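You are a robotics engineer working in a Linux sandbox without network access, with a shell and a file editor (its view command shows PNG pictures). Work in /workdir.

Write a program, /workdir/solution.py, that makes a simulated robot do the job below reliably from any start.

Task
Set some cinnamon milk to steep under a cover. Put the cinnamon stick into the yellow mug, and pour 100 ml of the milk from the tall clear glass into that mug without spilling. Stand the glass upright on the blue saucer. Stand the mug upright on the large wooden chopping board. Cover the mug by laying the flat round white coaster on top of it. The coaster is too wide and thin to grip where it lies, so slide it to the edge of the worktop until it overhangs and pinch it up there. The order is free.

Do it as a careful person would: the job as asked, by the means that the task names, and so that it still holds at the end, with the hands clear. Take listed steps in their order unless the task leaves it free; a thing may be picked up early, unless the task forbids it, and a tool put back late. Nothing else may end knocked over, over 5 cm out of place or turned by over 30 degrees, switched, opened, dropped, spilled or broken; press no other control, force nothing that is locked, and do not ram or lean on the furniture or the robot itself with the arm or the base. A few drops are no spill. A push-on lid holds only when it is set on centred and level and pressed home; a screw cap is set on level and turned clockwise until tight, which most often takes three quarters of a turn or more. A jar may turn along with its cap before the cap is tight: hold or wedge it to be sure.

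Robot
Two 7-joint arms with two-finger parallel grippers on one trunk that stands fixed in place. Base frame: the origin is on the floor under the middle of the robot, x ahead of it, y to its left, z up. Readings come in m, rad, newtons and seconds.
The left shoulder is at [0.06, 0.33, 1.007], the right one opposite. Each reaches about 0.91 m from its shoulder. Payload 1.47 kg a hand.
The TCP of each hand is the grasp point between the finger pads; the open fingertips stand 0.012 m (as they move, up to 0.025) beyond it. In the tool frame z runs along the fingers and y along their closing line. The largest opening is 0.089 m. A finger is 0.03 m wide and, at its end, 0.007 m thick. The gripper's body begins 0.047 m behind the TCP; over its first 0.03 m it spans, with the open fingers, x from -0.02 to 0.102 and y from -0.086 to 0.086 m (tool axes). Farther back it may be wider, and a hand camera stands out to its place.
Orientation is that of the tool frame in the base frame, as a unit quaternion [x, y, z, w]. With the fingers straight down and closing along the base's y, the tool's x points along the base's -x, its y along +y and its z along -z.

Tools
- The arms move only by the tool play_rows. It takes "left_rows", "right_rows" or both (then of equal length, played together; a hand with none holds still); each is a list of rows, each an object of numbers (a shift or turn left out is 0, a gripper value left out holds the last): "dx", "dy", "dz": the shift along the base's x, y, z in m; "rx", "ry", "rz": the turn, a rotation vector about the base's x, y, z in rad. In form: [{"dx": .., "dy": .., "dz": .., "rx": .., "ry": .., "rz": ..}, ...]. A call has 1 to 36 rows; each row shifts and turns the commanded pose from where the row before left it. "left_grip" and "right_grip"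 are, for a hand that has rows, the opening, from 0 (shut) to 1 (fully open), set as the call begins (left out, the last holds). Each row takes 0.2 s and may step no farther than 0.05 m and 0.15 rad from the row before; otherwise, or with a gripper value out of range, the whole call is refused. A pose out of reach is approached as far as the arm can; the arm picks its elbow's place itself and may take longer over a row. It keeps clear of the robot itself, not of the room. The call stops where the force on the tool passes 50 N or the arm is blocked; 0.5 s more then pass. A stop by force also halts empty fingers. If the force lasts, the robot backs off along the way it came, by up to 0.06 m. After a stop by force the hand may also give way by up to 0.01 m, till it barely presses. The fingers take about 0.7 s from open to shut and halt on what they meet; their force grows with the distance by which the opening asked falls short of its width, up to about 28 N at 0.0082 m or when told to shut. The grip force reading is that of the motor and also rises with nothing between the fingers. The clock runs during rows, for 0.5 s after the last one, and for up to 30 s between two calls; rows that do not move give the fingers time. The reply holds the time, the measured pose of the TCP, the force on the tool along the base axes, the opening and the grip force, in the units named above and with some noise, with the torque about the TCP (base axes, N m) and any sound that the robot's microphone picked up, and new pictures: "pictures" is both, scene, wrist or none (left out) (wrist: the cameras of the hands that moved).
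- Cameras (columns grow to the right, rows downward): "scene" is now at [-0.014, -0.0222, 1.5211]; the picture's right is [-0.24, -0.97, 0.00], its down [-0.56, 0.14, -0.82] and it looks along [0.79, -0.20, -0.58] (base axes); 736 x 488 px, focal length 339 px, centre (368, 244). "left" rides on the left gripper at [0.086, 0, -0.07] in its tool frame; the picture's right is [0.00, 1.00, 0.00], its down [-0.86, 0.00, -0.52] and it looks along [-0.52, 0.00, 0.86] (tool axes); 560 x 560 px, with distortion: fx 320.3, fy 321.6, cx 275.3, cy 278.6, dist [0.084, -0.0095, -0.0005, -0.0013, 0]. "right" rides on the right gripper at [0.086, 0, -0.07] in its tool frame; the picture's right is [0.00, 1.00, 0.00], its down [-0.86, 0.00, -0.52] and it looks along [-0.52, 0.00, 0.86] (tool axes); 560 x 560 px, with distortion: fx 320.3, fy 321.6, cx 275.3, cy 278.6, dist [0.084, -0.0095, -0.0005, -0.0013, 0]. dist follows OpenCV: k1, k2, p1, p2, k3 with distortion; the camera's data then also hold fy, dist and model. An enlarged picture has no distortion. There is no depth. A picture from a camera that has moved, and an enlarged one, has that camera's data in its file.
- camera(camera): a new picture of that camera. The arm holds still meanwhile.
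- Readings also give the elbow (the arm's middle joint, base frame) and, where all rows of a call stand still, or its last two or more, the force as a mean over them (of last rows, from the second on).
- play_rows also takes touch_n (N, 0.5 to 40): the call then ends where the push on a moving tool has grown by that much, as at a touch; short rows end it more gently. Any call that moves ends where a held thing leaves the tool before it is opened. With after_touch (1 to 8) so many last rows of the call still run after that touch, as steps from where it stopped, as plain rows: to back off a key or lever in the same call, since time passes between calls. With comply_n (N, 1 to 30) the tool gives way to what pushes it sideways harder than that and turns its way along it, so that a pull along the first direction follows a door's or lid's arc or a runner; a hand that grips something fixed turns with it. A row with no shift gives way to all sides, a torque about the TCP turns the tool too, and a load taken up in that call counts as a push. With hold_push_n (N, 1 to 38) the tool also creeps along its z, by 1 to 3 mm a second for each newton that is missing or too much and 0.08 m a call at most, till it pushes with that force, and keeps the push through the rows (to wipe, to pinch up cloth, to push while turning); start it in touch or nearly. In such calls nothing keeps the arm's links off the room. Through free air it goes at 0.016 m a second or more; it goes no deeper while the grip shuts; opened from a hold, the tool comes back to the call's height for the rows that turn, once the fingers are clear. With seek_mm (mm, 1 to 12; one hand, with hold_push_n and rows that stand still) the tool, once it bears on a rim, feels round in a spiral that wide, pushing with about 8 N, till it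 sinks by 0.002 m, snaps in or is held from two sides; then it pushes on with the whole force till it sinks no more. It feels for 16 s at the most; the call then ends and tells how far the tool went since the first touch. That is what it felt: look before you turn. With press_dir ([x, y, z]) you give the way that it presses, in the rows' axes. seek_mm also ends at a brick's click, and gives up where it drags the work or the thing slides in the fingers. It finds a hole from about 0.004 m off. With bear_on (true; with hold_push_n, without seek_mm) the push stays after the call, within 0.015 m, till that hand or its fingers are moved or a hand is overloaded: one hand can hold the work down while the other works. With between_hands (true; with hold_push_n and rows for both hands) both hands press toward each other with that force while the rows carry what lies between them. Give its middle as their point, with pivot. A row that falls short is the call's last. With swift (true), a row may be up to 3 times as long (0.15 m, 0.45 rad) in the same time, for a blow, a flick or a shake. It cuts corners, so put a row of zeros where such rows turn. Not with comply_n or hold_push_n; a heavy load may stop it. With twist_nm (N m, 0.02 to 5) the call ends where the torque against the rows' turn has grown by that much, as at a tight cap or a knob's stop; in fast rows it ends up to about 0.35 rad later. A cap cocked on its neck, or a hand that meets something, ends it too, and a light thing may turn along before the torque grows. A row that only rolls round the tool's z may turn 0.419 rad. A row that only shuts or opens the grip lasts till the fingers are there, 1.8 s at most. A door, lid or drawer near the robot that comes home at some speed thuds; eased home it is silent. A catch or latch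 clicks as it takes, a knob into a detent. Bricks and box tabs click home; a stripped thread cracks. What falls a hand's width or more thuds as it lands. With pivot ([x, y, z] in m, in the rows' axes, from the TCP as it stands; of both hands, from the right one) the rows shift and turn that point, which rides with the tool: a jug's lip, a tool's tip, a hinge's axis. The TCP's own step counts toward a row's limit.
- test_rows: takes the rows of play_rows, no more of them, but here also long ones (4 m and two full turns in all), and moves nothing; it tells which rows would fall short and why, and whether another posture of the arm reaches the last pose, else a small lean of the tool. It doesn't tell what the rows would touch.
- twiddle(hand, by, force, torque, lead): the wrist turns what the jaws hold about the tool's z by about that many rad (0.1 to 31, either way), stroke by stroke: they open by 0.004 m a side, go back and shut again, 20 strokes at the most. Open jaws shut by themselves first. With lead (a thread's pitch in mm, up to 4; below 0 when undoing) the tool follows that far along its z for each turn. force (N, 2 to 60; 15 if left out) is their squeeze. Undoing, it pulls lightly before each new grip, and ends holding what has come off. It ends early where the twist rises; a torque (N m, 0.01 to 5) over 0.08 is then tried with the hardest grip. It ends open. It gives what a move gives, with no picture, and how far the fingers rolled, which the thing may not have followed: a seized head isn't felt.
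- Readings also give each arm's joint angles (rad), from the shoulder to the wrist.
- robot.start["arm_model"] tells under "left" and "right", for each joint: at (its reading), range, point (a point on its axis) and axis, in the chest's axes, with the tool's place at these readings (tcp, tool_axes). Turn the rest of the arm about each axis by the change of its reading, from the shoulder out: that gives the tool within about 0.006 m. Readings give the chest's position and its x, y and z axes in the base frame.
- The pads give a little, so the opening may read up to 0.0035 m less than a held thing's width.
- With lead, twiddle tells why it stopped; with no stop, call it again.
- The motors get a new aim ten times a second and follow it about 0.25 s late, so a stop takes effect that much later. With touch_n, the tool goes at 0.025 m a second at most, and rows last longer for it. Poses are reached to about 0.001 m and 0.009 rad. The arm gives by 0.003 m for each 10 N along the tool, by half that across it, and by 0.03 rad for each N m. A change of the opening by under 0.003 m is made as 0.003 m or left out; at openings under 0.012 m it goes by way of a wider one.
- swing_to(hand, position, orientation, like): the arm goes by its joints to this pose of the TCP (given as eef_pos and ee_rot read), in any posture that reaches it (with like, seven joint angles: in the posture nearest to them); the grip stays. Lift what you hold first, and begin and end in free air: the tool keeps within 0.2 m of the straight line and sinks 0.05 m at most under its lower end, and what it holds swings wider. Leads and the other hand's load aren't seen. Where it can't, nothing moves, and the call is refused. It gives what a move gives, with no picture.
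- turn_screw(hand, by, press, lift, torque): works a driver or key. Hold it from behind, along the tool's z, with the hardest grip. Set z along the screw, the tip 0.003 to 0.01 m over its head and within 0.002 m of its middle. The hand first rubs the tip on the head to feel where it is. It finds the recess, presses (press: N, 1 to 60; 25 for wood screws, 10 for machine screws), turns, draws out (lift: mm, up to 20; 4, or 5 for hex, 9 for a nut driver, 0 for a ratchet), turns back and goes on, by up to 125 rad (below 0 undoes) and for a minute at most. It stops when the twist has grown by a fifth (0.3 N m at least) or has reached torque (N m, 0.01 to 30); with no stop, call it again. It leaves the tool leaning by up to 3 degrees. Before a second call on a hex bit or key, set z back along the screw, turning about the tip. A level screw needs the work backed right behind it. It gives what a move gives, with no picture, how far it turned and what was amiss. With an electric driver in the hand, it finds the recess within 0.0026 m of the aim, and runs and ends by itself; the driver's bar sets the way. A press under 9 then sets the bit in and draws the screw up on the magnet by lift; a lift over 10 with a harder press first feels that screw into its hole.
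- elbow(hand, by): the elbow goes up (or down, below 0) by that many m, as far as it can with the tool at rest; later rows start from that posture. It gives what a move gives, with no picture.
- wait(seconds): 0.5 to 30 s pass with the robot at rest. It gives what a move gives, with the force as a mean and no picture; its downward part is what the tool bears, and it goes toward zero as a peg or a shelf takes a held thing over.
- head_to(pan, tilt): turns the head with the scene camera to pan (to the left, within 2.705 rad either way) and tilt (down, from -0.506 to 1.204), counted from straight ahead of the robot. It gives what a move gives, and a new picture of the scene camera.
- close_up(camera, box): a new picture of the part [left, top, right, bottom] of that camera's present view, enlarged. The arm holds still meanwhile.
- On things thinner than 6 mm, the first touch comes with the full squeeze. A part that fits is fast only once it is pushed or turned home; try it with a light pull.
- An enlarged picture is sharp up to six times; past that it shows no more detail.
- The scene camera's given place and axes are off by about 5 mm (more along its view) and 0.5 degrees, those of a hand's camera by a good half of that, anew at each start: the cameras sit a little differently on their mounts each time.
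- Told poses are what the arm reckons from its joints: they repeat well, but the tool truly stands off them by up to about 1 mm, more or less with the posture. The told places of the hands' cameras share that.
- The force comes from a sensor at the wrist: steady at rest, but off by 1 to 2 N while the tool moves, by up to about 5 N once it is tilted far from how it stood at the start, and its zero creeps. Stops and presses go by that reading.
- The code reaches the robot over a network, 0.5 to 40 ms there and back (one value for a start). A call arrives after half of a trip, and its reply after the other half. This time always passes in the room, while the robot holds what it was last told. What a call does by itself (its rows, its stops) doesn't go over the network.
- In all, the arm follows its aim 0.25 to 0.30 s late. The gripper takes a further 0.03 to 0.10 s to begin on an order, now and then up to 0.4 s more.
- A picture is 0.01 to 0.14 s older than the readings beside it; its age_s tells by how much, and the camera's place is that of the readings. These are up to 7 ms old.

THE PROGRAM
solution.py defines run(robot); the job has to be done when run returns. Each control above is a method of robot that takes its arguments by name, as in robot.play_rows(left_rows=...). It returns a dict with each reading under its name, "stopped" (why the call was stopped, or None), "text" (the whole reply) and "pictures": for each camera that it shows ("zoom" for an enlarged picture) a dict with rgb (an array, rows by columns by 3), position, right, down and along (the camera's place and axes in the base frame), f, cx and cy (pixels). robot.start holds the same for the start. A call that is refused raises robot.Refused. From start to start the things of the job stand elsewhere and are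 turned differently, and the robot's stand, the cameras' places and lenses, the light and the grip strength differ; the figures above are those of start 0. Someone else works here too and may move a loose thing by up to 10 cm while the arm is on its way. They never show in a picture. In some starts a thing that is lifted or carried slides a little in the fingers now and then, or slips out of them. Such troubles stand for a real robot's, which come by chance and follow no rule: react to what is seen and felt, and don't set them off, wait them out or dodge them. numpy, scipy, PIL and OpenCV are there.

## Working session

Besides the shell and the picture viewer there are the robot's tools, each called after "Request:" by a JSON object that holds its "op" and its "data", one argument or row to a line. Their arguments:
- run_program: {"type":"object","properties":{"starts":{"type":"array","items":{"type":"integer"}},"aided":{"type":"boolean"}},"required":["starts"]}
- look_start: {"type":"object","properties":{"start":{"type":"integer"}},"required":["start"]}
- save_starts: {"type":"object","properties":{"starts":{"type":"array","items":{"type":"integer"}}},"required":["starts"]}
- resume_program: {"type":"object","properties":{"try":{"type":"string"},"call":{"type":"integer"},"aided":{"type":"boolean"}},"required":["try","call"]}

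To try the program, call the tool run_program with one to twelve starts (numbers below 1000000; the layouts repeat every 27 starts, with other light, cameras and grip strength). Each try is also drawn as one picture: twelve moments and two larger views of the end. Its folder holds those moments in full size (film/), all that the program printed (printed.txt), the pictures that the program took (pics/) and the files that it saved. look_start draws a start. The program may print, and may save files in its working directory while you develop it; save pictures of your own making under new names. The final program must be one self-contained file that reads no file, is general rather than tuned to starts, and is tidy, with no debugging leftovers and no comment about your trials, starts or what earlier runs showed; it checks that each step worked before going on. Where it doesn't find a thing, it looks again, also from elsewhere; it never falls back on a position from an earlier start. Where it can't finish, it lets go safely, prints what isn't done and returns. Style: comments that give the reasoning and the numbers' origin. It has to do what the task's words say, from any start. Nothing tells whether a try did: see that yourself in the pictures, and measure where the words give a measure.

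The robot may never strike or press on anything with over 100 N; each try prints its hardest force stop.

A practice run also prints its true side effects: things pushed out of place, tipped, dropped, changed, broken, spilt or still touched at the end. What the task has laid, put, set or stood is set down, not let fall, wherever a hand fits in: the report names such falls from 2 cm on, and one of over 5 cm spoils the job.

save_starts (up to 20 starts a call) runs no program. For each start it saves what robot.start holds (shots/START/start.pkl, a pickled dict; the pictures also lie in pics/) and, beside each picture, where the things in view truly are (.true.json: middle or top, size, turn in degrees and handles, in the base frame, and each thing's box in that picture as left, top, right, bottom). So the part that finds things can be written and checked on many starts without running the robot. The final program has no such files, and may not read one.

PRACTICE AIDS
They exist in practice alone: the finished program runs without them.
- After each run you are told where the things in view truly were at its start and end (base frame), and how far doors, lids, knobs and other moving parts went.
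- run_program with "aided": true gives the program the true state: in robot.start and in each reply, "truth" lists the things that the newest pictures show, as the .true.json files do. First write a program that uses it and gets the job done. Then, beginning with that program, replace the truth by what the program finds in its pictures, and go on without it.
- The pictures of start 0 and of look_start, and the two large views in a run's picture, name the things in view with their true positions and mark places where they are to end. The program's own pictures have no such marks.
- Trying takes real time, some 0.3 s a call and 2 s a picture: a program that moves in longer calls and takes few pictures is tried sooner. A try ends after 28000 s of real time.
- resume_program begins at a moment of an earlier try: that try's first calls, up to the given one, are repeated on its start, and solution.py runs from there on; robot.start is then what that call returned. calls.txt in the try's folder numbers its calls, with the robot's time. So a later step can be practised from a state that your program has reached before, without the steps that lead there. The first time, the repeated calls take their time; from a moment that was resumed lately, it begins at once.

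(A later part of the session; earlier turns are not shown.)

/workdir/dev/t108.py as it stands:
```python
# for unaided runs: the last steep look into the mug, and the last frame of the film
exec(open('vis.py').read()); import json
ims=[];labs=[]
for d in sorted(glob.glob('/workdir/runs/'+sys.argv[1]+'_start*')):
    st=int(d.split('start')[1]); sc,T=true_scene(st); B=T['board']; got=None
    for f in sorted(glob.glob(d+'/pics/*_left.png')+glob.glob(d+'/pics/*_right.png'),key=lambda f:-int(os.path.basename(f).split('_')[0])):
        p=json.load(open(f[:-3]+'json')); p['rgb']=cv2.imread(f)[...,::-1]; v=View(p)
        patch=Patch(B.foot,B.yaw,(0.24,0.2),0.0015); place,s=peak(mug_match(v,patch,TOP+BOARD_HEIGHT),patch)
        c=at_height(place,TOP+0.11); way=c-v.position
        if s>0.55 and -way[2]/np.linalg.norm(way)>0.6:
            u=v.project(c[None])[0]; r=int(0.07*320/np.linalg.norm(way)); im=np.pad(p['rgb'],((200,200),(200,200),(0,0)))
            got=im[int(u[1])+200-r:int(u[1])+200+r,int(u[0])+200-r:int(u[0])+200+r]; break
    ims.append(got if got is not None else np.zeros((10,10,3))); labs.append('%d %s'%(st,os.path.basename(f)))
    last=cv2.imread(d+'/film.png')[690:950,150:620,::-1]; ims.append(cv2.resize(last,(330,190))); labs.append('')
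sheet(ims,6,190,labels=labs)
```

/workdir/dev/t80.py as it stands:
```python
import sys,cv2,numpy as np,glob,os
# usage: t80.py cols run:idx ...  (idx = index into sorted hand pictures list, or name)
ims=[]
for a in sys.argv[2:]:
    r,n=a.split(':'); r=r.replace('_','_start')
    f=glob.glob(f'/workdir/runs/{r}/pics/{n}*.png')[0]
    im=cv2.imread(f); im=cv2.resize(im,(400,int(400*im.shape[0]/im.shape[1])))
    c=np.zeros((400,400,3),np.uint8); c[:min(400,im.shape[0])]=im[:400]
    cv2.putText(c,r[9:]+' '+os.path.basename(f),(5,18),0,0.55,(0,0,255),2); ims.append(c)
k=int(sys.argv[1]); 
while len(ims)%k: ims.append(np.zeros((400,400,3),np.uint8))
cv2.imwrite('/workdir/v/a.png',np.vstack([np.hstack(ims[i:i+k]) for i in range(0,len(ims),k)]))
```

View /workdir/v/a.png

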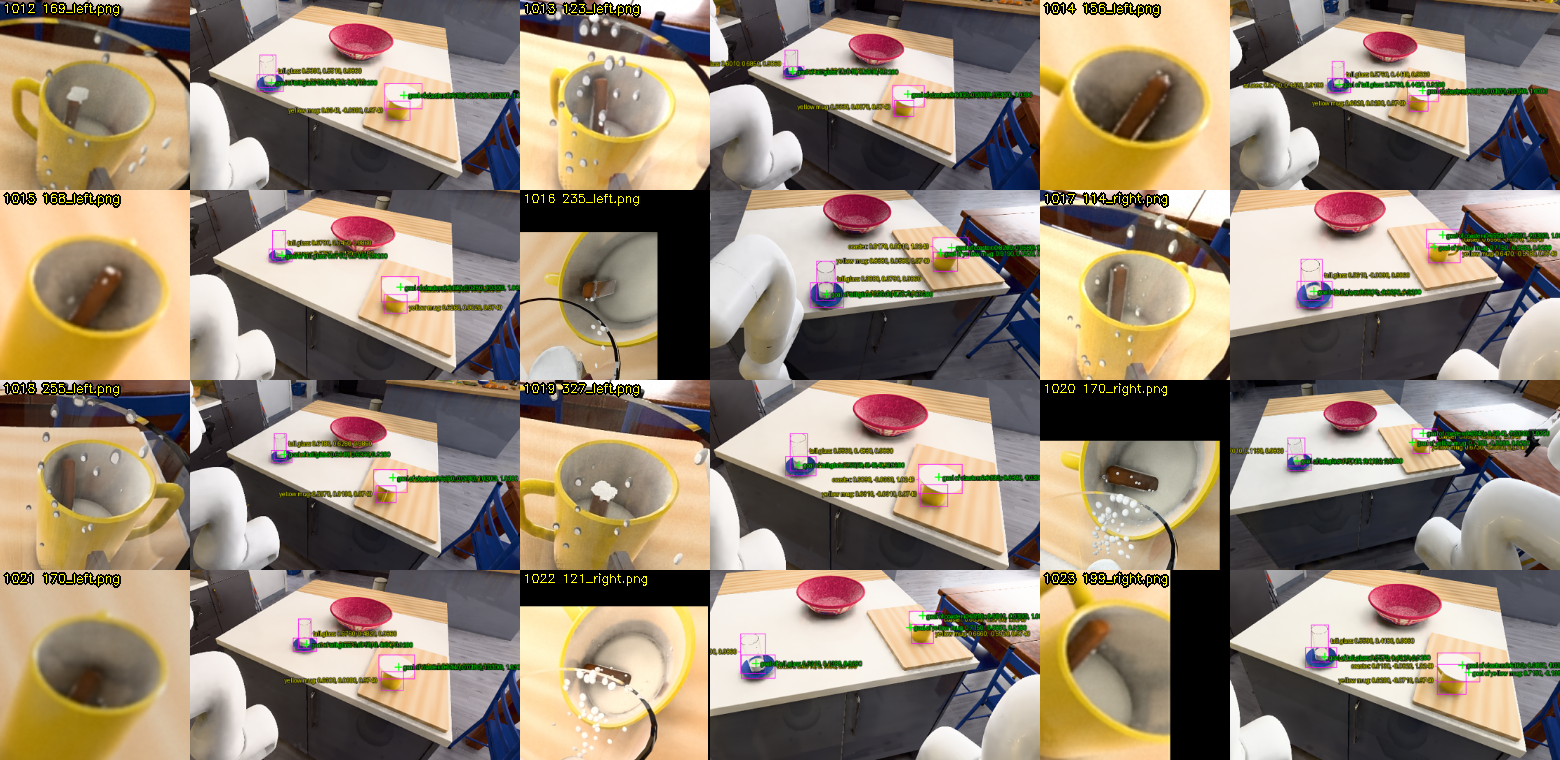

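Request:
{"op": "run_program", "data": {
  "starts": [1024,1025,1026,1027,1028,1029,1030,1031,1032,1033,1034,1035]
}}

```text
start 1024: the program ran to its end; ended at 469 s after 221 calls; force stops 0; side effects: none; picture: runs/050_start1024/film.png
truly, at the start (base frame, m): cinnamon stick middle [0.609, 0.313, 0.915], turned 140.0 degrees; yellow mug middle [0.779, 0.2, 0.956], turned 0.0 degrees; tall glass middle [0.718, 0.375, 0.98], turned -118.0 degrees; saucer middle [0.642, 0.522, 0.919], turned 117.0 degrees; large chopping board top [0.715, -0.085, 0.928], turned 0.0 degrees; coaster middle [0.545, 0.197, 0.913], turned 90.0 degrees
truly, at the end (base frame, m): yellow mug middle [0.631, -0.033, 0.974], turned -4.0 degrees; tall glass middle [0.642, 0.522, 0.986], turned 171.0 degrees; saucer middle [0.642, 0.522, 0.919], turned 117.0 degrees; coaster middle [0.612, -0.029, 1.024], turned 80.0 degrees
truly, parts that move: island top drawer slides from 0 (shut) to 430 (open) mm: 0 at the start, 0 to 0 on the way, 0 at the end; island cupboard door turns from 0 (shut) to 105 (open) degrees: 0 at the start, 0 to 0 on the way, 0 at the end
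Done: 104 ml of milk steep under the coaster.

start 1025: the program ran to its end; ended at 714 s after 332 calls; force stops 0; side effects: none; picture: runs/050_start1025/film.png
truly, at the start (base frame, m): cinnamon stick middle [0.488, 0.246, 0.915], turned 21.0 degrees; yellow mug middle [0.708, 0.327, 0.956], turned -45.0 degrees; tall glass middle [0.557, 0.672, 0.98], turned 44.0 degrees; saucer middle [0.431, 0.361, 0.919], turned -47.0 degrees; large chopping board top [0.919, 0.092, 0.928], turned 45.0 degrees; coaster middle [0.618, 0.174, 0.913], turned -16.0 degrees
truly, at the end (base frame, m): yellow mug middle [0.832, 0.033, 0.974], turned -49.0 degrees; tall glass middle [0.431, 0.361, 0.986], turned -46.0 degrees; saucer middle [0.43, 0.361, 0.919], turned -46.0 degrees; large chopping board top [0.919, 0.092, 0.928], turned 45.0 degrees; coaster middle [0.82, 0.049, 1.024], turned -65.0 degrees
truly, parts that move: island top drawer slides from 0 (shut) to 430 (open) mm: 0 at the start, 0 to 0 on the way, 0 at the end; island cupboard door turns from 0 (shut) to 105 (open) degrees: 0 at the start, 0 to 0 on the way, 0 at the end
Trouble: the glass has slid in the fingers.
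Done: 101 ml of milk steep under the coaster.

start 1026: the program ran to its end; ended at 585 s after 262 calls; force stops 0; side effects: none; picture: runs/050_start1026/film.png
truly, at the start (base frame, m): cinnamon stick middle [0.726, -0.132, 0.915], turned 39.0 degrees; yellow mug middle [0.73, -0.339, 0.956], turned 99.0 degrees; tall glass middle [0.78, 0.113, 0.98], turned 17.0 degrees; saucer middle [0.555, 0.144, 0.919], turned -108.0 degrees; large chopping board top [0.715, -0.585, 0.928], turned 0.0 degrees; coaster middle [0.536, -0.153, 0.913], turned 73.0 degrees
truly, at the end (base frame, m): yellow mug middle [0.651, -0.568, 0.974], turned 99.0 degrees; tall glass middle [0.554, 0.142, 0.986], turned -5.0 degrees; saucer middle [0.555, 0.144, 0.919], turned -107.0 degrees; coaster middle [0.65, -0.585, 1.024], turned 55.0 degrees
truly, parts that move: island top drawer slides from 0 (shut) to 430 (open) mm: 0 at the start, 0 to 0 on the way, 0 at the end
Trouble: the glass has slid in the fingers.
Done: 104 ml of milk steep under the coaster.

start 1027: the program ran to its end; ended at 372 s after 183 calls; force stops 0; side effects: none; picture: runs/050_start1027/film.png
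truly, at the start (base frame, m): cinnamon stick middle [0.564, 0.344, 0.915], turned 24.0 degrees; yellow mug middle [0.732, 0.154, 0.956], turned 84.0 degrees; tall glass middle [0.712, 0.396, 0.98], turned 106.0 degrees; saucer middle [0.544, 0.568, 0.919], turned -177.0 degrees; large chopping board top [0.715, -0.085, 0.928], turned 0.0 degrees; coaster middle [0.59, 0.194, 0.913], turned -78.0 degrees
truly, at the end (base frame, m): yellow mug middle [0.617, -0.012, 0.974], turned 85.0 degrees; tall glass middle [0.542, 0.566, 0.986], turned 84.0 degrees; saucer middle [0.544, 0.568, 0.919], turned -177.0 degrees; coaster middle [0.615, -0.028, 1.024], turned -97.0 degrees
truly, parts that move: island cupboard door turns from 0 (shut) to 105 (open) degrees: 0 at the start, 0 to 0 on the way, 0 at the end
Done: 98 ml of milk steep under the coaster.

start 1028: the program ran to its end; ended at 384 s after 180 calls; force stops 0; side effects: none; picture: runs/050_start1028/film.png
truly, at the start (base frame, m): cinnamon stick middle [0.746, 0.281, 0.915], turned -75.0 degrees; yellow mug middle [0.779, 0.15, 0.956], turned 0.0 degrees; tall glass middle [0.697, 0.536, 0.98], turned 164.0 degrees; saucer middle [0.641, 0.365, 0.919], turned 89.0 degrees; large chopping board top [0.715, -0.135, 0.928], turned 0.0 degrees; coaster middle [0.602, 0.123, 0.913], turned 85.0 degrees
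truly, at the end (base frame, m): yellow mug middle [0.635, -0.095, 0.974], turned -20.0 degrees; tall glass middle [0.644, 0.364, 0.986], turned 103.0 degrees; saucer middle [0.641, 0.365, 0.919], turned 89.0 degrees; large chopping board top [0.715, -0.135, 0.928], turned 0.0 degrees; coaster middle [0.614, -0.087, 1.024], turned 81.0 degrees
truly, parts that move: island top drawer slides from 0 (shut) to 430 (open) mm: 0 at the start, 0 to 0 on the way, 0 at the end; island cupboard door turns from 0 (shut) to 105 (open) degrees: 0 at the start, 0 to 0 on the way, 0 at the end
Done: 97 ml of milk steep under the coaster.

start 1029: the program ran to its end; ended at 536 s after 251 calls; force stops 0; side effects: none; picture: runs/050_start1029/film.png
truly, at the start (base frame, m): cinnamon stick middle [0.532, 0.188, 0.915], turned -111.0 degrees; yellow mug middle [0.779, 0.25, 0.956], turned 0.0 degrees; tall glass middle [0.713, 0.637, 0.98], turned -170.0 degrees; saucer middle [0.533, 0.497, 0.919], turned -92.0 degrees; large chopping board top [0.715, -0.035, 0.928], turned 0.0 degrees; coaster middle [0.638, 0.257, 0.913], turned 89.0 degrees
truly, at the end (base frame, m): yellow mug middle [0.63, 0.006, 0.974], turned -33.0 degrees; tall glass middle [0.537, 0.496, 0.986], turned 75.0 degrees; saucer middle [0.533, 0.497, 0.919], turned -91.0 degrees; coaster middle [0.614, 0.018, 1.024], turned 70.0 degrees
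truly, parts that move: island cupboard door turns from 0 (shut) to 105 (open) degrees: 0 at the start, 0 to 0 on the way, 0 at the end; island top drawer slides from 0 (shut) to 430 (open) mm: 0 at the start, 0 to 0 on the way, 0 at the end
Trouble: the jaws shut to 0.000 m, which is not the stick.
Done: 100 ml of milk steep under the coaster.

start 1030: the program ran to its end; ended at 342 s after 166 calls; force stops 0; side effects: none; picture: runs/050_start1030/film.png
truly, at the start (base frame, m): cinnamon stick middle [0.634, 0.536, 0.915], turned -120.0 degrees; yellow mug middle [0.779, 0.2, 0.956], turned 0.0 degrees; tall glass middle [0.709, 0.318, 0.98], turned -64.0 degrees; saucer middle [0.57, 0.372, 0.919], turned 18.0 degrees; large chopping board top [0.715, -0.085, 0.928], turned 0.0 degrees; coaster middle [0.598, 0.181, 0.913], turned 14.0 degrees
truly, at the end (base frame, m): yellow mug middle [0.633, -0.037, 0.974], turned 0.0 degrees; tall glass middle [0.573, 0.372, 0.986], turned -106.0 degrees; saucer middle [0.57, 0.372, 0.919], turned 18.0 degrees; coaster middle [0.615, -0.031, 1.024], turned -13.0 degrees
truly, parts that move: island top drawer slides from 0 (shut) to 430 (open) mm: 0 at the start, 0 to 0 on the way, 0 at the end; island cupboard door turns from 0 (shut) to 105 (open) degrees: 0 at the start, 0 to 0 on the way, 0 at the end
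Done: 100 ml of milk steep under the coaster.

start 1031: the program ran to its end; ended at 558 s after 262 calls; force stops 0; side effects: none; picture: runs/050_start1031/film.png
truly, at the start (base frame, m): cinnamon stick middle [0.54, 0.47, 0.915], turned -61.0 degrees; yellow mug middle [0.74, 0.268, 0.956], turned -51.0 degrees; tall glass middle [0.569, 0.67, 0.98], turned -107.0 degrees; saucer middle [0.29, 0.475, 0.919], turned 177.0 degrees; large chopping board top [0.919, 0.092, 0.928], turned 45.0 degrees; coaster middle [0.622, 0.198, 0.913], turned 45.0 degrees
truly, at the end (base frame, m): yellow mug middle [0.827, 0.035, 0.974], turned -81.0 degrees; tall glass middle [0.29, 0.472, 0.986], turned -164.0 degrees; saucer middle [0.29, 0.475, 0.919], turned 177.0 degrees; large chopping board top [0.919, 0.092, 0.928], turned 45.0 degrees; coaster middle [0.822, 0.056, 1.024], turned 18.0 degrees
truly, parts that move: island cupboard door turns from 0 (shut) to 105 (open) degrees: 0 at the start, 0 to 0 on the way, 0 at the end
Done: 104 ml of milk steep under the coaster.

start 1032: the program ran to its end; ended at 403 s after 196 calls; force stops 0; side effects: none; picture: runs/050_start1032/film.png
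truly, at the start (base frame, m): cinnamon stick middle [0.711, -0.286, 0.915], turned -69.0 degrees; yellow mug middle [0.692, -0.409, 0.956], turned -45.0 degrees; tall glass middle [0.814, -0.016, 0.98], turned -87.0 degrees; saucer middle [0.755, -0.172, 0.919], turned -124.0 degrees; large chopping board top [0.446, -0.566, 0.928], turned -45.0 degrees; coaster middle [0.568, -0.231, 0.913], turned -56.0 degrees
truly, at the end (base frame, m): yellow mug middle [0.485, -0.624, 0.974], turned -87.0 degrees; tall glass middle [0.753, -0.176, 0.986], turned -118.0 degrees; saucer middle [0.755, -0.172, 0.919], turned -124.0 degrees; large chopping board top [0.446, -0.566, 0.928], turned -45.0 degrees; coaster middle [0.485, -0.601, 1.024], turned -94.0 degrees
Done: 96 ml of milk steep under the coaster.

start 1033: the program ran to its end; ended at 379 s after 190 calls; force stops 0; side effects: none; picture: runs/050_start1033/film.png
truly, at the start (base frame, m): cinnamon stick middle [0.503, 0.344, 0.915], turned -55.0 degrees; yellow mug middle [0.779, 0.2, 0.956], turned 0.0 degrees; tall glass middle [0.737, 0.464, 0.98], turned 88.0 degrees; saucer middle [0.58, 0.502, 0.919], turned 3.0 degrees; large chopping board top [0.715, -0.085, 0.928], turned 0.0 degrees; coaster middle [0.554, 0.184, 0.913], turned 144.0 degrees
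truly, at the end (base frame, m): yellow mug middle [0.63, -0.041, 0.974], turned -19.0 degrees; tall glass middle [0.582, 0.5, 0.986], turned 49.0 degrees; saucer middle [0.58, 0.502, 0.919], turned 3.0 degrees; large chopping board top [0.715, -0.085, 0.928], turned 0.0 degrees; coaster middle [0.611, -0.032, 1.024], turned 141.0 degrees
truly, parts that move: island top drawer slides from 0 (shut) to 430 (open) mm: 0 at the start, 0 to 0 on the way, 0 at the end; island cupboard door turns from 0 (shut) to 105 (open) degrees: 0 at the start, 0 to 0 on the way, 0 at the end
Done: 97 ml of milk steep under the coaster.

start 1034: the program ran to its end; ended at 611 s after 281 calls; force stops 0; side effects: none; picture: runs/050_start1034/film.png
truly, at the start (base frame, m): cinnamon stick middle [0.689, 0.166, 0.915], turned 107.0 degrees; yellow mug middle [0.713, 0.329, 0.956], turned 87.0 degrees; tall glass middle [0.709, 0.621, 0.98], turned -25.0 degrees; saucer middle [0.547, 0.577, 0.919], turned 136.0 degrees; large chopping board top [0.715, -0.085, 0.928], turned 0.0 degrees; coaster middle [0.582, 0.248, 0.913], turned -96.0 degrees
truly, at the end (base frame, m): yellow mug middle [0.618, -0.016, 0.974], turned 87.0 degrees; tall glass middle [0.55, 0.573, 0.986], turned 59.0 degrees; saucer middle [0.547, 0.577, 0.919], turned 136.0 degrees; large chopping board top [0.715, -0.085, 0.928], turned 0.0 degrees; coaster middle [0.614, -0.031, 1.024], turned -115.0 degrees
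truly, parts that move: island top drawer slides from 0 (shut) to 430 (open) mm: 0 at the start, 0 to 0 on the way, 0 at the end; island cupboard door turns from 0 (shut) to 105 (open) degrees: 0 at the start, 0 to 0 on the way, 0 at the end
Trouble: the glass has slid in the fingers.
Done: 104 ml of milk steep under the coaster.

start 1035: the program ran to its end; ended at 457 s after 210 calls; force stops 0; side effects: none; picture: runs/050_start1035/film.png
truly, at the start (base frame, m): cinnamon stick middle [0.654, 0.327, 0.915], turned 146.0 degrees; yellow mug middle [0.779, 0.2, 0.956], turned 0.0 degrees; tall glass middle [0.63, 0.449, 0.98], turned 127.0 degrees; saucer middle [0.672, 0.613, 0.919], turned -152.0 degrees; large chopping board top [0.715, -0.085, 0.928], turned 0.0 degrees; coaster middle [0.559, 0.194, 0.913], turned 148.0 degrees
truly, at the end (base frame, m): yellow mug middle [0.634, -0.037, 0.974], turned -1.0 degrees; tall glass middle [0.672, 0.61, 0.986], turned 111.0 degrees; saucer middle [0.672, 0.613, 0.919], turned -152.0 degrees; coaster middle [0.611, -0.034, 1.024], turned 121.0 degrees
truly, parts that move: island top drawer slides from 0 (shut) to 430 (open) mm: 0 at the start, 0 to 0 on the way, 0 at the end; island cupboard door turns from 0 (shut) to 105 (open) degrees: 0 at the start, 0 to 0 on the way, 0 at the end
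Done: 96 ml of milk steep under the coaster.
```

```bash
cd /workdir/dev; export OMP_NUM_THREADS=1; python t108.py 050
```

```text
(no output)
```

View /workdir/v/a.png

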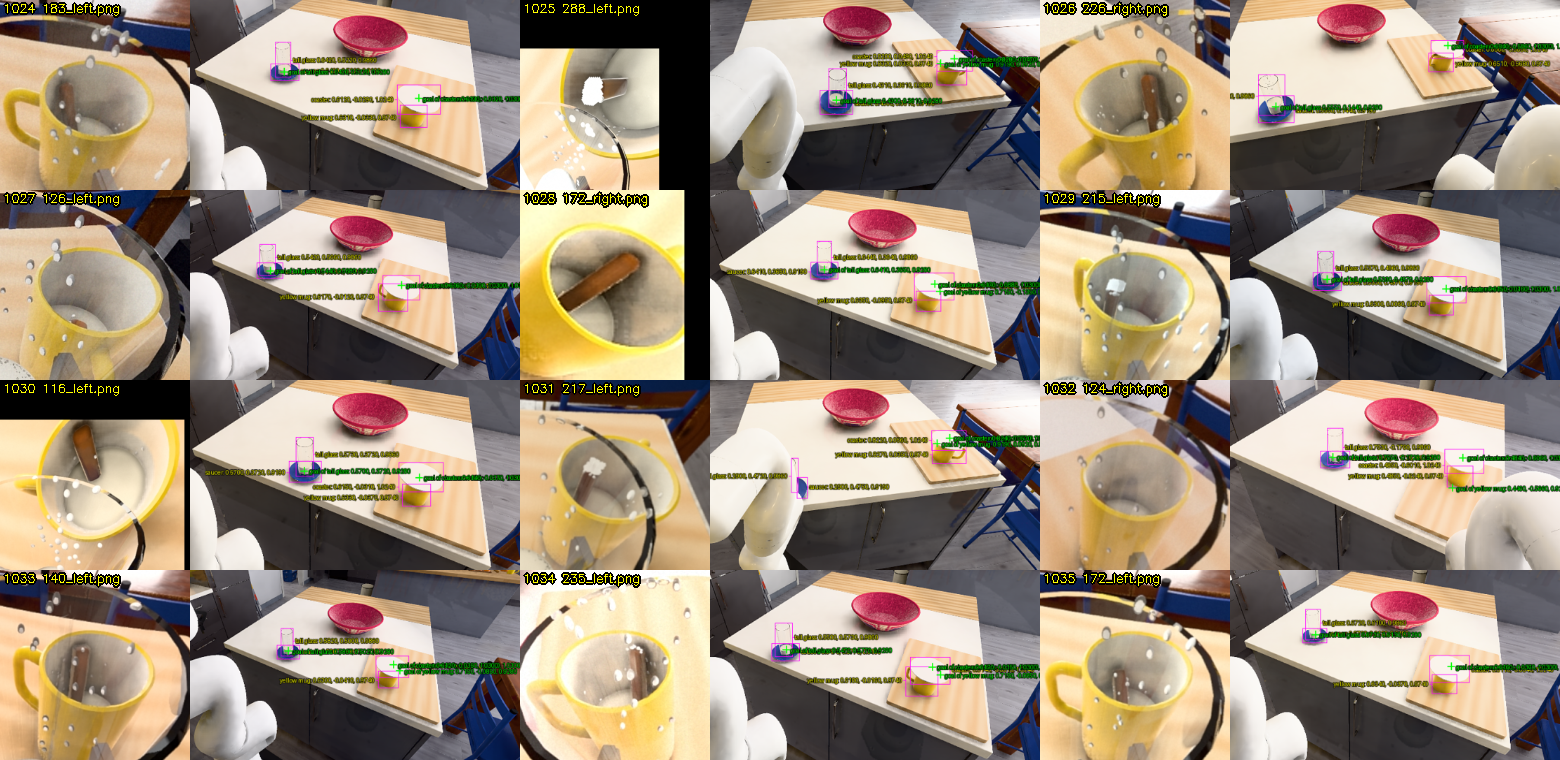

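```bash
cd /workdir/dev; export OMP_NUM_THREADS=1; ls ../runs/050_start1032/pics | grep -E '(left|right).png' | tr '\n' ' '; python t80.py 4 $(ls ../runs/050_start1032/pics | grep -E '(left|right).png' | awk -F_ '$1>60 && $1<135 {print "050_1032:"$1"_"$2}' | sed 's/.png//' | head -12)
```

```text
000_left.png 000_right.png 018_left.png 023_right.png 028_left.png 035_right.png 037_right.png 044_right.png 046_right.png 051_right.png 052_right.png 061_right.png 066_right.png 069_right.png 078_right.png 084_right.png 090_right.png 092_right.png 093_right.png 099_right.png 102_right.png 105_right.png 111_right.png 112_right.png 114_right.png 115_right.png 121_right.png 124_right.png 129_right.png 131_right.png 132_right.png 139_right.png 140_right.png 146_right.png 148_right.png 156_right.png 159_right.png 161_right.png 170_right.png 191_left.png 194_left.png 197_left.png 202_right.png 206_right.png 209_right.png 216_left.png 221_right.png 227_left.png 
```

View /workdir/v/a.png

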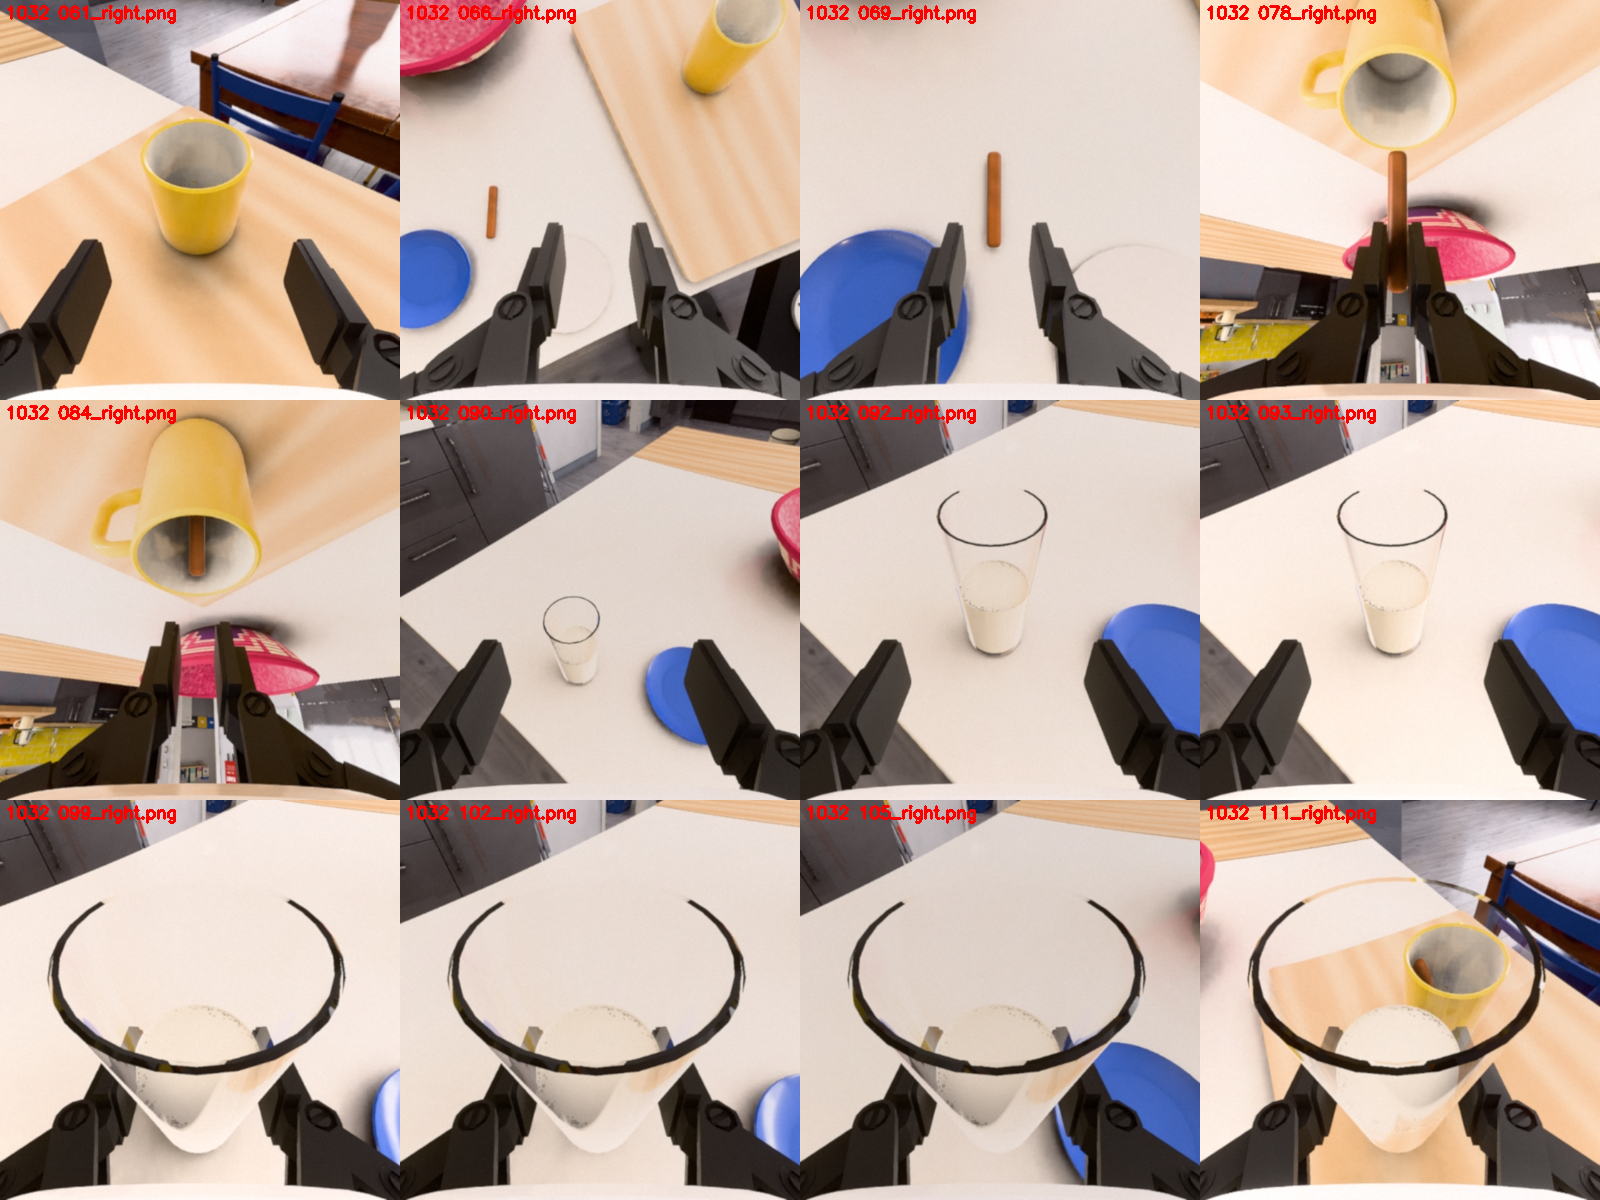

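Request:
{"op": "run_program", "data": {
  "starts": [1036,1037,1038,1039,1040,1041,1042,1043,1044,1045,1046,1047]
}}

```text
start 1036: the program ran to its end; ended at 394 s after 189 calls; force stops 0; side effects: none; picture: runs/051_start1036/film.png
truly, at the start (base frame, m): cinnamon stick middle [0.635, 0.372, 0.915], turned 96.0 degrees; yellow mug middle [0.763, 0.338, 0.956], turned 45.0 degrees; tall glass middle [0.559, 0.665, 0.98], turned -82.0 degrees; saucer middle [0.322, 0.462, 0.919], turned -65.0 degrees; large chopping board top [0.919, 0.092, 0.928], turned 45.0 degrees; coaster middle [0.614, 0.185, 0.913], turned 49.0 degrees
truly, at the end (base frame, m): yellow mug middle [0.834, 0.05, 0.974], turned -1.0 degrees; tall glass middle [0.324, 0.463, 0.986], turned -145.0 degrees; saucer middle [0.322, 0.462, 0.919], turned -65.0 degrees; large chopping board top [0.919, 0.092, 0.928], turned 45.0 degrees; coaster middle [0.811, 0.051, 1.024], turned 15.0 degrees
truly, parts that move: island top drawer slides from 0 (shut) to 430 (open) mm: 0 at the start, 0 to 0 on the way, 0 at the end; island cupboard door turns from 0 (shut) to 105 (open) degrees: 0 at the start, 0 to 0 on the way, 0 at the end
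Done: 98 ml of milk steep under the coaster.

start 1037: the program ran to its end; ended at 379 s after 181 calls; force stops 0; side effects: none; picture: runs/051_start1037/film.png
truly, at the start (base frame, m): cinnamon stick middle [0.586, 0.539, 0.915], turned -116.0 degrees; yellow mug middle [0.779, 0.2, 0.956], turned 0.0 degrees; tall glass middle [0.686, 0.559, 0.98], turned 54.0 degrees; saucer middle [0.531, 0.359, 0.919], turned -2.0 degrees; large chopping board top [0.715, -0.085, 0.928], turned 0.0 degrees; coaster middle [0.631, 0.193, 0.913], turned 82.0 degrees
truly, at the end (base frame, m): yellow mug middle [0.632, -0.031, 0.974], turned -18.0 degrees; tall glass middle [0.53, 0.36, 0.986], turned 0.0 degrees; saucer middle [0.531, 0.359, 0.919], turned -2.0 degrees; large chopping board top [0.715, -0.085, 0.928], turned 0.0 degrees; coaster middle [0.613, -0.027, 1.024], turned 72.0 degrees
truly, parts that move: island top drawer slides from 0 (shut) to 430 (open) mm: 0 at the start, 0 to 0 on the way, 0 at the end; island cupboard door turns from 0 (shut) to 105 (open) degrees: 0 at the start, 0 to 0 on the way, 0 at the end
Done: 109 ml of milk steep under the coaster.

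start 1038: the program ran to its end; ended at 503 s after 236 calls; force stops 0; side effects: none; picture: runs/051_start1038/film.png
truly, at the start (base frame, m): cinnamon stick middle [0.521, 0.458, 0.915], turned 104.0 degrees; yellow mug middle [0.763, 0.338, 0.956], turned 45.0 degrees; tall glass middle [0.465, 0.608, 0.98], turned 101.0 degrees; saucer middle [0.327, 0.476, 0.919], turned -159.0 degrees; large chopping board top [0.919, 0.092, 0.928], turned 45.0 degrees; coaster middle [0.639, 0.168, 0.913], turned 33.0 degrees
truly, at the end (base frame, m): yellow mug middle [0.832, 0.062, 0.974], turned 22.0 degrees; tall glass middle [0.328, 0.475, 0.986], turned 59.0 degrees; saucer middle [0.328, 0.476, 0.919], turned -159.0 degrees; large chopping board top [0.919, 0.092, 0.928], turned 45.0 degrees; coaster middle [0.813, 0.054, 1.024], turned -2.0 degrees
truly, parts that move: island cupboard door turns from 0 (shut) to 105 (open) degrees: 0 at the start, 0 to 0 on the way, 0 at the end
Done: 102 ml of milk steep under the coaster.

start 1039: the program ran to its end; ended at 516 s after 237 calls; force stops 0; side effects: none; picture: runs/051_start1039/film.png
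truly, at the start (base frame, m): cinnamon stick middle [0.681, 0.236, 0.915], turned -73.0 degrees; yellow mug middle [0.779, 0.2, 0.956], turned 0.0 degrees; tall glass middle [0.715, 0.612, 0.98], turned -10.0 degrees; saucer middle [0.536, 0.549, 0.919], turned -63.0 degrees; large chopping board top [0.715, -0.085, 0.928], turned 0.0 degrees; coaster middle [0.56, 0.182, 0.913], turned -74.0 degrees
truly, at the end (base frame, m): yellow mug middle [0.634, -0.037, 0.974], turned -13.0 degrees; tall glass middle [0.535, 0.554, 0.986], turned -122.0 degrees; saucer middle [0.536, 0.549, 0.919], turned -63.0 degrees; coaster middle [0.613, -0.031, 1.024], turned -84.0 degrees
truly, parts that move: island top drawer slides from 0 (shut) to 430 (open) mm: 0 at the start, 0 to 0 on the way, 0 at the end; island cupboard door turns from 0 (shut) to 105 (open) degrees: 0 at the start, 0 to 0 on the way, 0 at the end
Trouble: the jaws shut to 0.000 m, which is not the stick.
Done: 106 ml of milk steep under the coaster.

start 1040: the program ran to its end; ended at 372 s after 178 calls; force stops 0; side effects: none; picture: runs/051_start1040/film.png
truly, at the start (base frame, m): cinnamon stick middle [0.551, 0.562, 0.915], turned -6.0 degrees; yellow mug middle [0.779, 0.25, 0.956], turned 0.0 degrees; tall glass middle [0.709, 0.491, 0.98], turned -23.0 degrees; saucer middle [0.601, 0.683, 0.919], turned 17.0 degrees; large chopping board top [0.715, -0.035, 0.928], turned 0.0 degrees; coaster middle [0.62, 0.255, 0.913], turned 164.0 degrees
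truly, at the end (base frame, m): yellow mug middle [0.633, 0.011, 0.974], turned -32.0 degrees; tall glass middle [0.601, 0.683, 0.986], turned -29.0 degrees; saucer middle [0.601, 0.683, 0.919], turned 17.0 degrees; coaster middle [0.61, 0.022, 1.024], turned 146.0 degrees
truly, parts that move: island top drawer slides from 0 (shut) to 430 (open) mm: 0 at the start, 0 to 0 on the way, 0 at the end; island cupboard door turns from 0 (shut) to 105 (open) degrees: 0 at the start, 0 to 0 on the way, 0 at the end
Done: 97 ml of milk steep under the coaster.

start 1041: the program ran to its end; ended at 535 s after 276 calls; force stops 0; side effects: none; picture: runs/051_start1041/film.png
truly, at the start (base frame, m): cinnamon stick middle [0.737, 0.481, 0.915], turned -139.0 degrees; yellow mug middle [0.724, 0.273, 0.956], turned 73.0 degrees; tall glass middle [0.66, 0.592, 0.98], turned -92.0 degrees; saucer middle [0.576, 0.442, 0.919], turned 69.0 degrees; large chopping board top [0.715, -0.035, 0.928], turned 0.0 degrees; coaster middle [0.53, 0.237, 0.913], turned -79.0 degrees
truly, at the end (base frame, m): yellow mug middle [0.619, 0.034, 0.974], turned 73.0 degrees; tall glass middle [0.574, 0.44, 0.986], turned -115.0 degrees; saucer middle [0.576, 0.442, 0.919], turned 69.0 degrees; coaster middle [0.611, 0.019, 1.024], turned -96.0 degrees
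truly, parts that move: island cupboard door turns from 0 (shut) to 105 (open) degrees: 0 at the start, 0 to 0 on the way, 0 at the end
Trouble: the glass has slid in the fingers.
Not done: the mug is not on the board; the mug is not covered.

start 1042: the program ran to its end; ended at 381 s after 193 calls; force stops 0; side effects: none; picture: runs/051_start1042/film.png
truly, at the start (base frame, m): cinnamon stick middle [0.736, 0.354, 0.915], turned 6.0 degrees; yellow mug middle [0.779, 0.25, 0.956], turned 0.0 degrees; tall glass middle [0.596, 0.473, 0.98], turned 102.0 degrees; saucer middle [0.676, 0.643, 0.919], turned -163.0 degrees; large chopping board top [0.715, -0.035, 0.928], turned 0.0 degrees; coaster middle [0.539, 0.23, 0.913], turned 15.0 degrees
truly, at the end (base frame, m): yellow mug middle [0.632, -0.001, 0.974], turned -48.0 degrees; tall glass middle [0.68, 0.637, 0.986], turned 107.0 degrees; saucer middle [0.676, 0.643, 0.919], turned -163.0 degrees; coaster middle [0.616, 0.016, 1.024], turned -21.0 degrees
truly, parts that move: island top drawer slides from 0 (shut) to 430 (open) mm: 0 at the start, 0 to 0 on the way, 0 at the end; island cupboard door turns from 0 (shut) to 105 (open) degrees: 0 at the start, 0 to 0 on the way, 0 at the end
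Done: 95 ml of milk steep under the coaster.

start 1043: the program ran to its end; ended at 354 s after 165 calls; force stops 0; side effects: none; picture: runs/051_start1043/film.png
truly, at the start (base frame, m): cinnamon stick middle [0.55, 0.416, 0.915], turned 147.0 degrees; yellow mug middle [0.763, 0.338, 0.956], turned 45.0 degrees; tall glass middle [0.521, 0.665, 0.98], turned 120.0 degrees; saucer middle [0.39, 0.377, 0.919], turned -46.0 degrees; large chopping board top [0.919, 0.092, 0.928], turned 45.0 degrees; coaster middle [0.596, 0.21, 0.913], turned -73.0 degrees
truly, at the end (base frame, m): yellow mug middle [0.835, 0.055, 0.974], turned 1.0 degrees; tall glass middle [0.387, 0.378, 0.986], turned 107.0 degrees; saucer middle [0.39, 0.377, 0.919], turned -46.0 degrees; coaster middle [0.815, 0.053, 1.024], turned -107.0 degrees
truly, parts that move: island top drawer slides from 0 (shut) to 430 (open) mm: 0 at the start, 0 to 0 on the way, 0 at the end; island cupboard door turns from 0 (shut) to 105 (open) degrees: 0 at the start, 0 to 0 on the way, 0 at the end
Done: 95 ml of milk steep under the coaster.

start 1044: the program ran to its end; ended at 443 s after 217 calls; force stops 0; side effects: none; picture: runs/051_start1044/film.png
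truly, at the start (base frame, m): cinnamon stick middle [0.724, -0.02, 0.915], turned -152.0 degrees; yellow mug middle [0.73, -0.331, 0.956], turned -81.0 degrees; tall glass middle [0.713, -0.16, 0.98], turned 20.0 degrees; saucer middle [0.56, -0.009, 0.919], turned 117.0 degrees; large chopping board top [0.715, -0.585, 0.928], turned 0.0 degrees; coaster middle [0.582, -0.274, 0.913], turned 6.0 degrees
truly, at the end (base frame, m): yellow mug middle [0.645, -0.592, 0.974], turned -143.0 degrees; tall glass middle [0.56, -0.009, 0.986], turned 15.0 degrees; saucer middle [0.56, -0.009, 0.919], turned 117.0 degrees; large chopping board top [0.715, -0.585, 0.928], turned 0.0 degrees; coaster middle [0.659, -0.579, 1.024], turned -18.0 degrees
truly, parts that move: island top drawer slides from 0 (shut) to 430 (open) mm: 0 at the start, 0 to 0 on the way, 0 at the end
Trouble: the right arm has no clear way on from where it is.
Done: 97 ml of milk steep under the coaster.

start 1045: the program ran to its end; ended at 383 s after 187 calls; force stops 0; side effects: none; picture: runs/051_start1045/film.png
truly, at the start (base frame, m): cinnamon stick middle [0.677, 0.446, 0.915], turned -91.0 degrees; yellow mug middle [0.726, 0.274, 0.956], turned -103.0 degrees; tall glass middle [0.617, 0.465, 0.98], turned -113.0 degrees; saucer middle [0.614, 0.627, 0.919], turned -109.0 degrees; large chopping board top [0.715, -0.035, 0.928], turned 0.0 degrees; coaster middle [0.553, 0.232, 0.913], turned -152.0 degrees
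truly, at the end (base frame, m): yellow mug middle [0.591, 0.016, 0.974], turned 171.0 degrees; tall glass middle [0.614, 0.624, 0.986], turned -132.0 degrees; saucer middle [0.614, 0.627, 0.919], turned -109.0 degrees; coaster middle [0.606, 0.019, 1.024], turned 147.0 degrees
truly, parts that move: island top drawer slides from 0 (shut) to 430 (open) mm: 0 at the start, 0 to 0 on the way, 0 at the end; island cupboard door turns from 0 (shut) to 105 (open) degrees: 0 at the start, 0 to 0 on the way, 0 at the end
Done: 97 ml of milk steep under the coaster.

start 1046: the program ran to its end; ended at 560 s after 282 calls; force stops 0; side effects: none; picture: runs/051_start1046/film.png
truly, at the start (base frame, m): cinnamon stick middle [0.56, 0.326, 0.915], turned -172.0 degrees; yellow mug middle [0.779, 0.2, 0.956], turned 0.0 degrees; tall glass middle [0.696, 0.549, 0.98], turned -180.0 degrees; saucer middle [0.555, 0.484, 0.919], turned -51.0 degrees; large chopping board top [0.715, -0.085, 0.928], turned 0.0 degrees; coaster middle [0.613, 0.187, 0.913], turned -144.0 degrees; large chopping board middle [0.715, -0.085, 0.919], turned 0.0 degrees
truly, at the end (base frame, m): yellow mug middle [0.636, -0.034, 0.974], turned -19.0 degrees; tall glass middle [0.552, 0.485, 0.986], turned 148.0 degrees; saucer middle [0.555, 0.484, 0.919], turned -51.0 degrees; large chopping board top [0.715, -0.085, 0.928], turned 0.0 degrees; coaster middle [0.616, -0.026, 1.024], turned -155.0 degrees
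truly, parts that move: island top drawer slides from 0 (shut) to 430 (open) mm: 0 at the start, 0 to 0 on the way, 0 at the end; island cupboard door turns from 0 (shut) to 105 (open) degrees: 0 at the start, 0 to 0 on the way, 0 at the end
Trouble: the glass has slid in the fingers.
Trouble: the glass has slid in the fingers.
Done: 103 ml of milk steep under the coaster.

start 1047: the program ran to its end; ended at 390 s after 184 calls; force stops 0; side effects: none; picture: runs/051_start1047/film.png
truly, at the start (base frame, m): cinnamon stick middle [0.535, -0.081, 0.915], turned -32.0 degrees; yellow mug middle [0.779, -0.3, 0.956], turned 0.0 degrees; tall glass middle [0.631, -0.097, 0.98], turned -19.0 degrees; saucer middle [0.701, 0.116, 0.919], turned 94.0 degrees; large chopping board top [0.715, -0.585, 0.928], turned 0.0 degrees; coaster middle [0.601, -0.281, 0.913], turned -120.0 degrees
truly, at the end (base frame, m): yellow mug middle [0.679, -0.541, 0.974], turned 0.0 degrees; tall glass middle [0.7, 0.115, 0.986], turned -12.0 degrees; saucer middle [0.701, 0.116, 0.919], turned 94.0 degrees; large chopping board top [0.715, -0.585, 0.928], turned 0.0 degrees; coaster middle [0.661, -0.537, 1.024], turned -166.0 degrees
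truly, parts that move: island top drawer slides from 0 (shut) to 430 (open) mm: 0 at the start, 0 to 0 on the way, 0 at the end
Done: 98 ml of milk steep under the coaster.
```

```bash
cd /workdir/dev; export OMP_NUM_THREADS=1; ls ../runs/051_start1041/pics | grep png | tail -60 | tr '\n' ' '; tail -5 ../runs/051_start1041/calls.txt
```

```text
142_left.png 143_left.png 145_left.png 152_left.png 153_left.png 157_scene.png 158_zoom.png 159_scene.png 160_zoom.png 161_scene.png 162_zoom.png 163_scene.png 164_zoom.png 165_scene.png 168_right.png 172_left.png 176_left.png 179_left.png 181_left.png 182_left.png 188_left.png 190_left.png 192_left.png 193_left.png 196_left.png 197_left.png 203_left.png 205_left.png 210_left.png 212_left.png 213_left.png 219_left.png 220_left.png 226_left.png 228_left.png 236_left.png 243_right.png 245_right.png 252_right.png 261_scene.png 262_zoom.png 263_scene.png 264_zoom.png 265_scene.png 266_zoom.png 267_scene.png 268_zoom.png 269_scene.png 272_right.png 276_left.png 279_left.png 282_left.png 286_left.png 289_left.png 292_left.png 296_right.png 301_left.png 304_left.png 308_right.png 311_right.png 272 525.4 s camera
273 528.5 s play_rows
274 530.4 s swing_to
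275 530.5 s camera
276 535.0 s swing_to
```

View /workdir/runs/051_start1041/film.png

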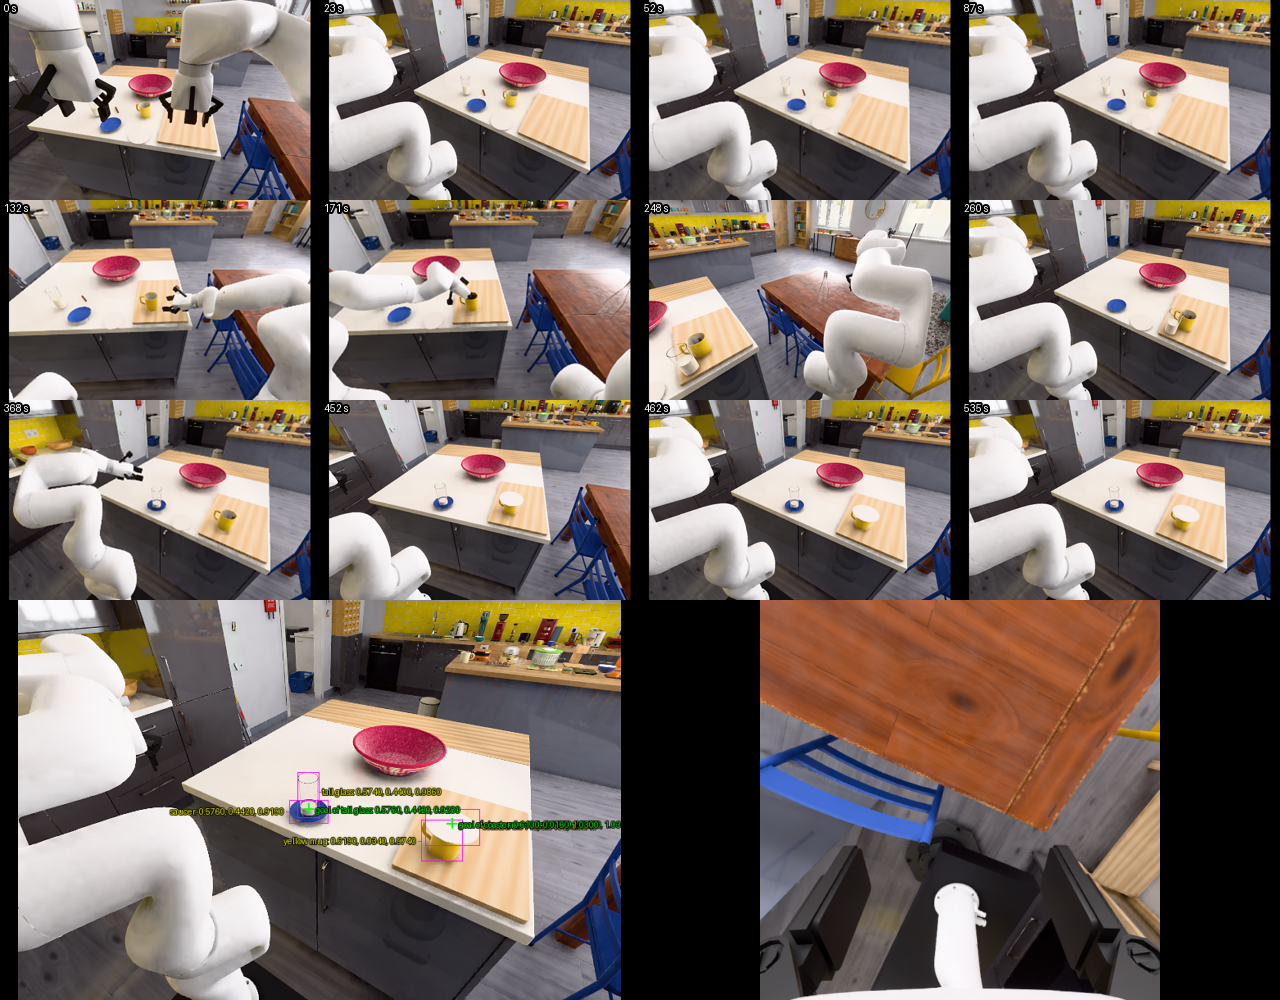

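```bash
cd /workdir/dev; export OMP_NUM_THREADS=1; python t80.py 4 051_1041:252_r 051_1041:264_z 051_1041:266_z 051_1041:272_r 051_1041:276_l 051_1041:279_l 051_1041:282_l 051_1041:286_l 051_1041:292_l 051_1041:296_r 051_1041:308_r 051_1041:311_r
```

```text
(no output)
```

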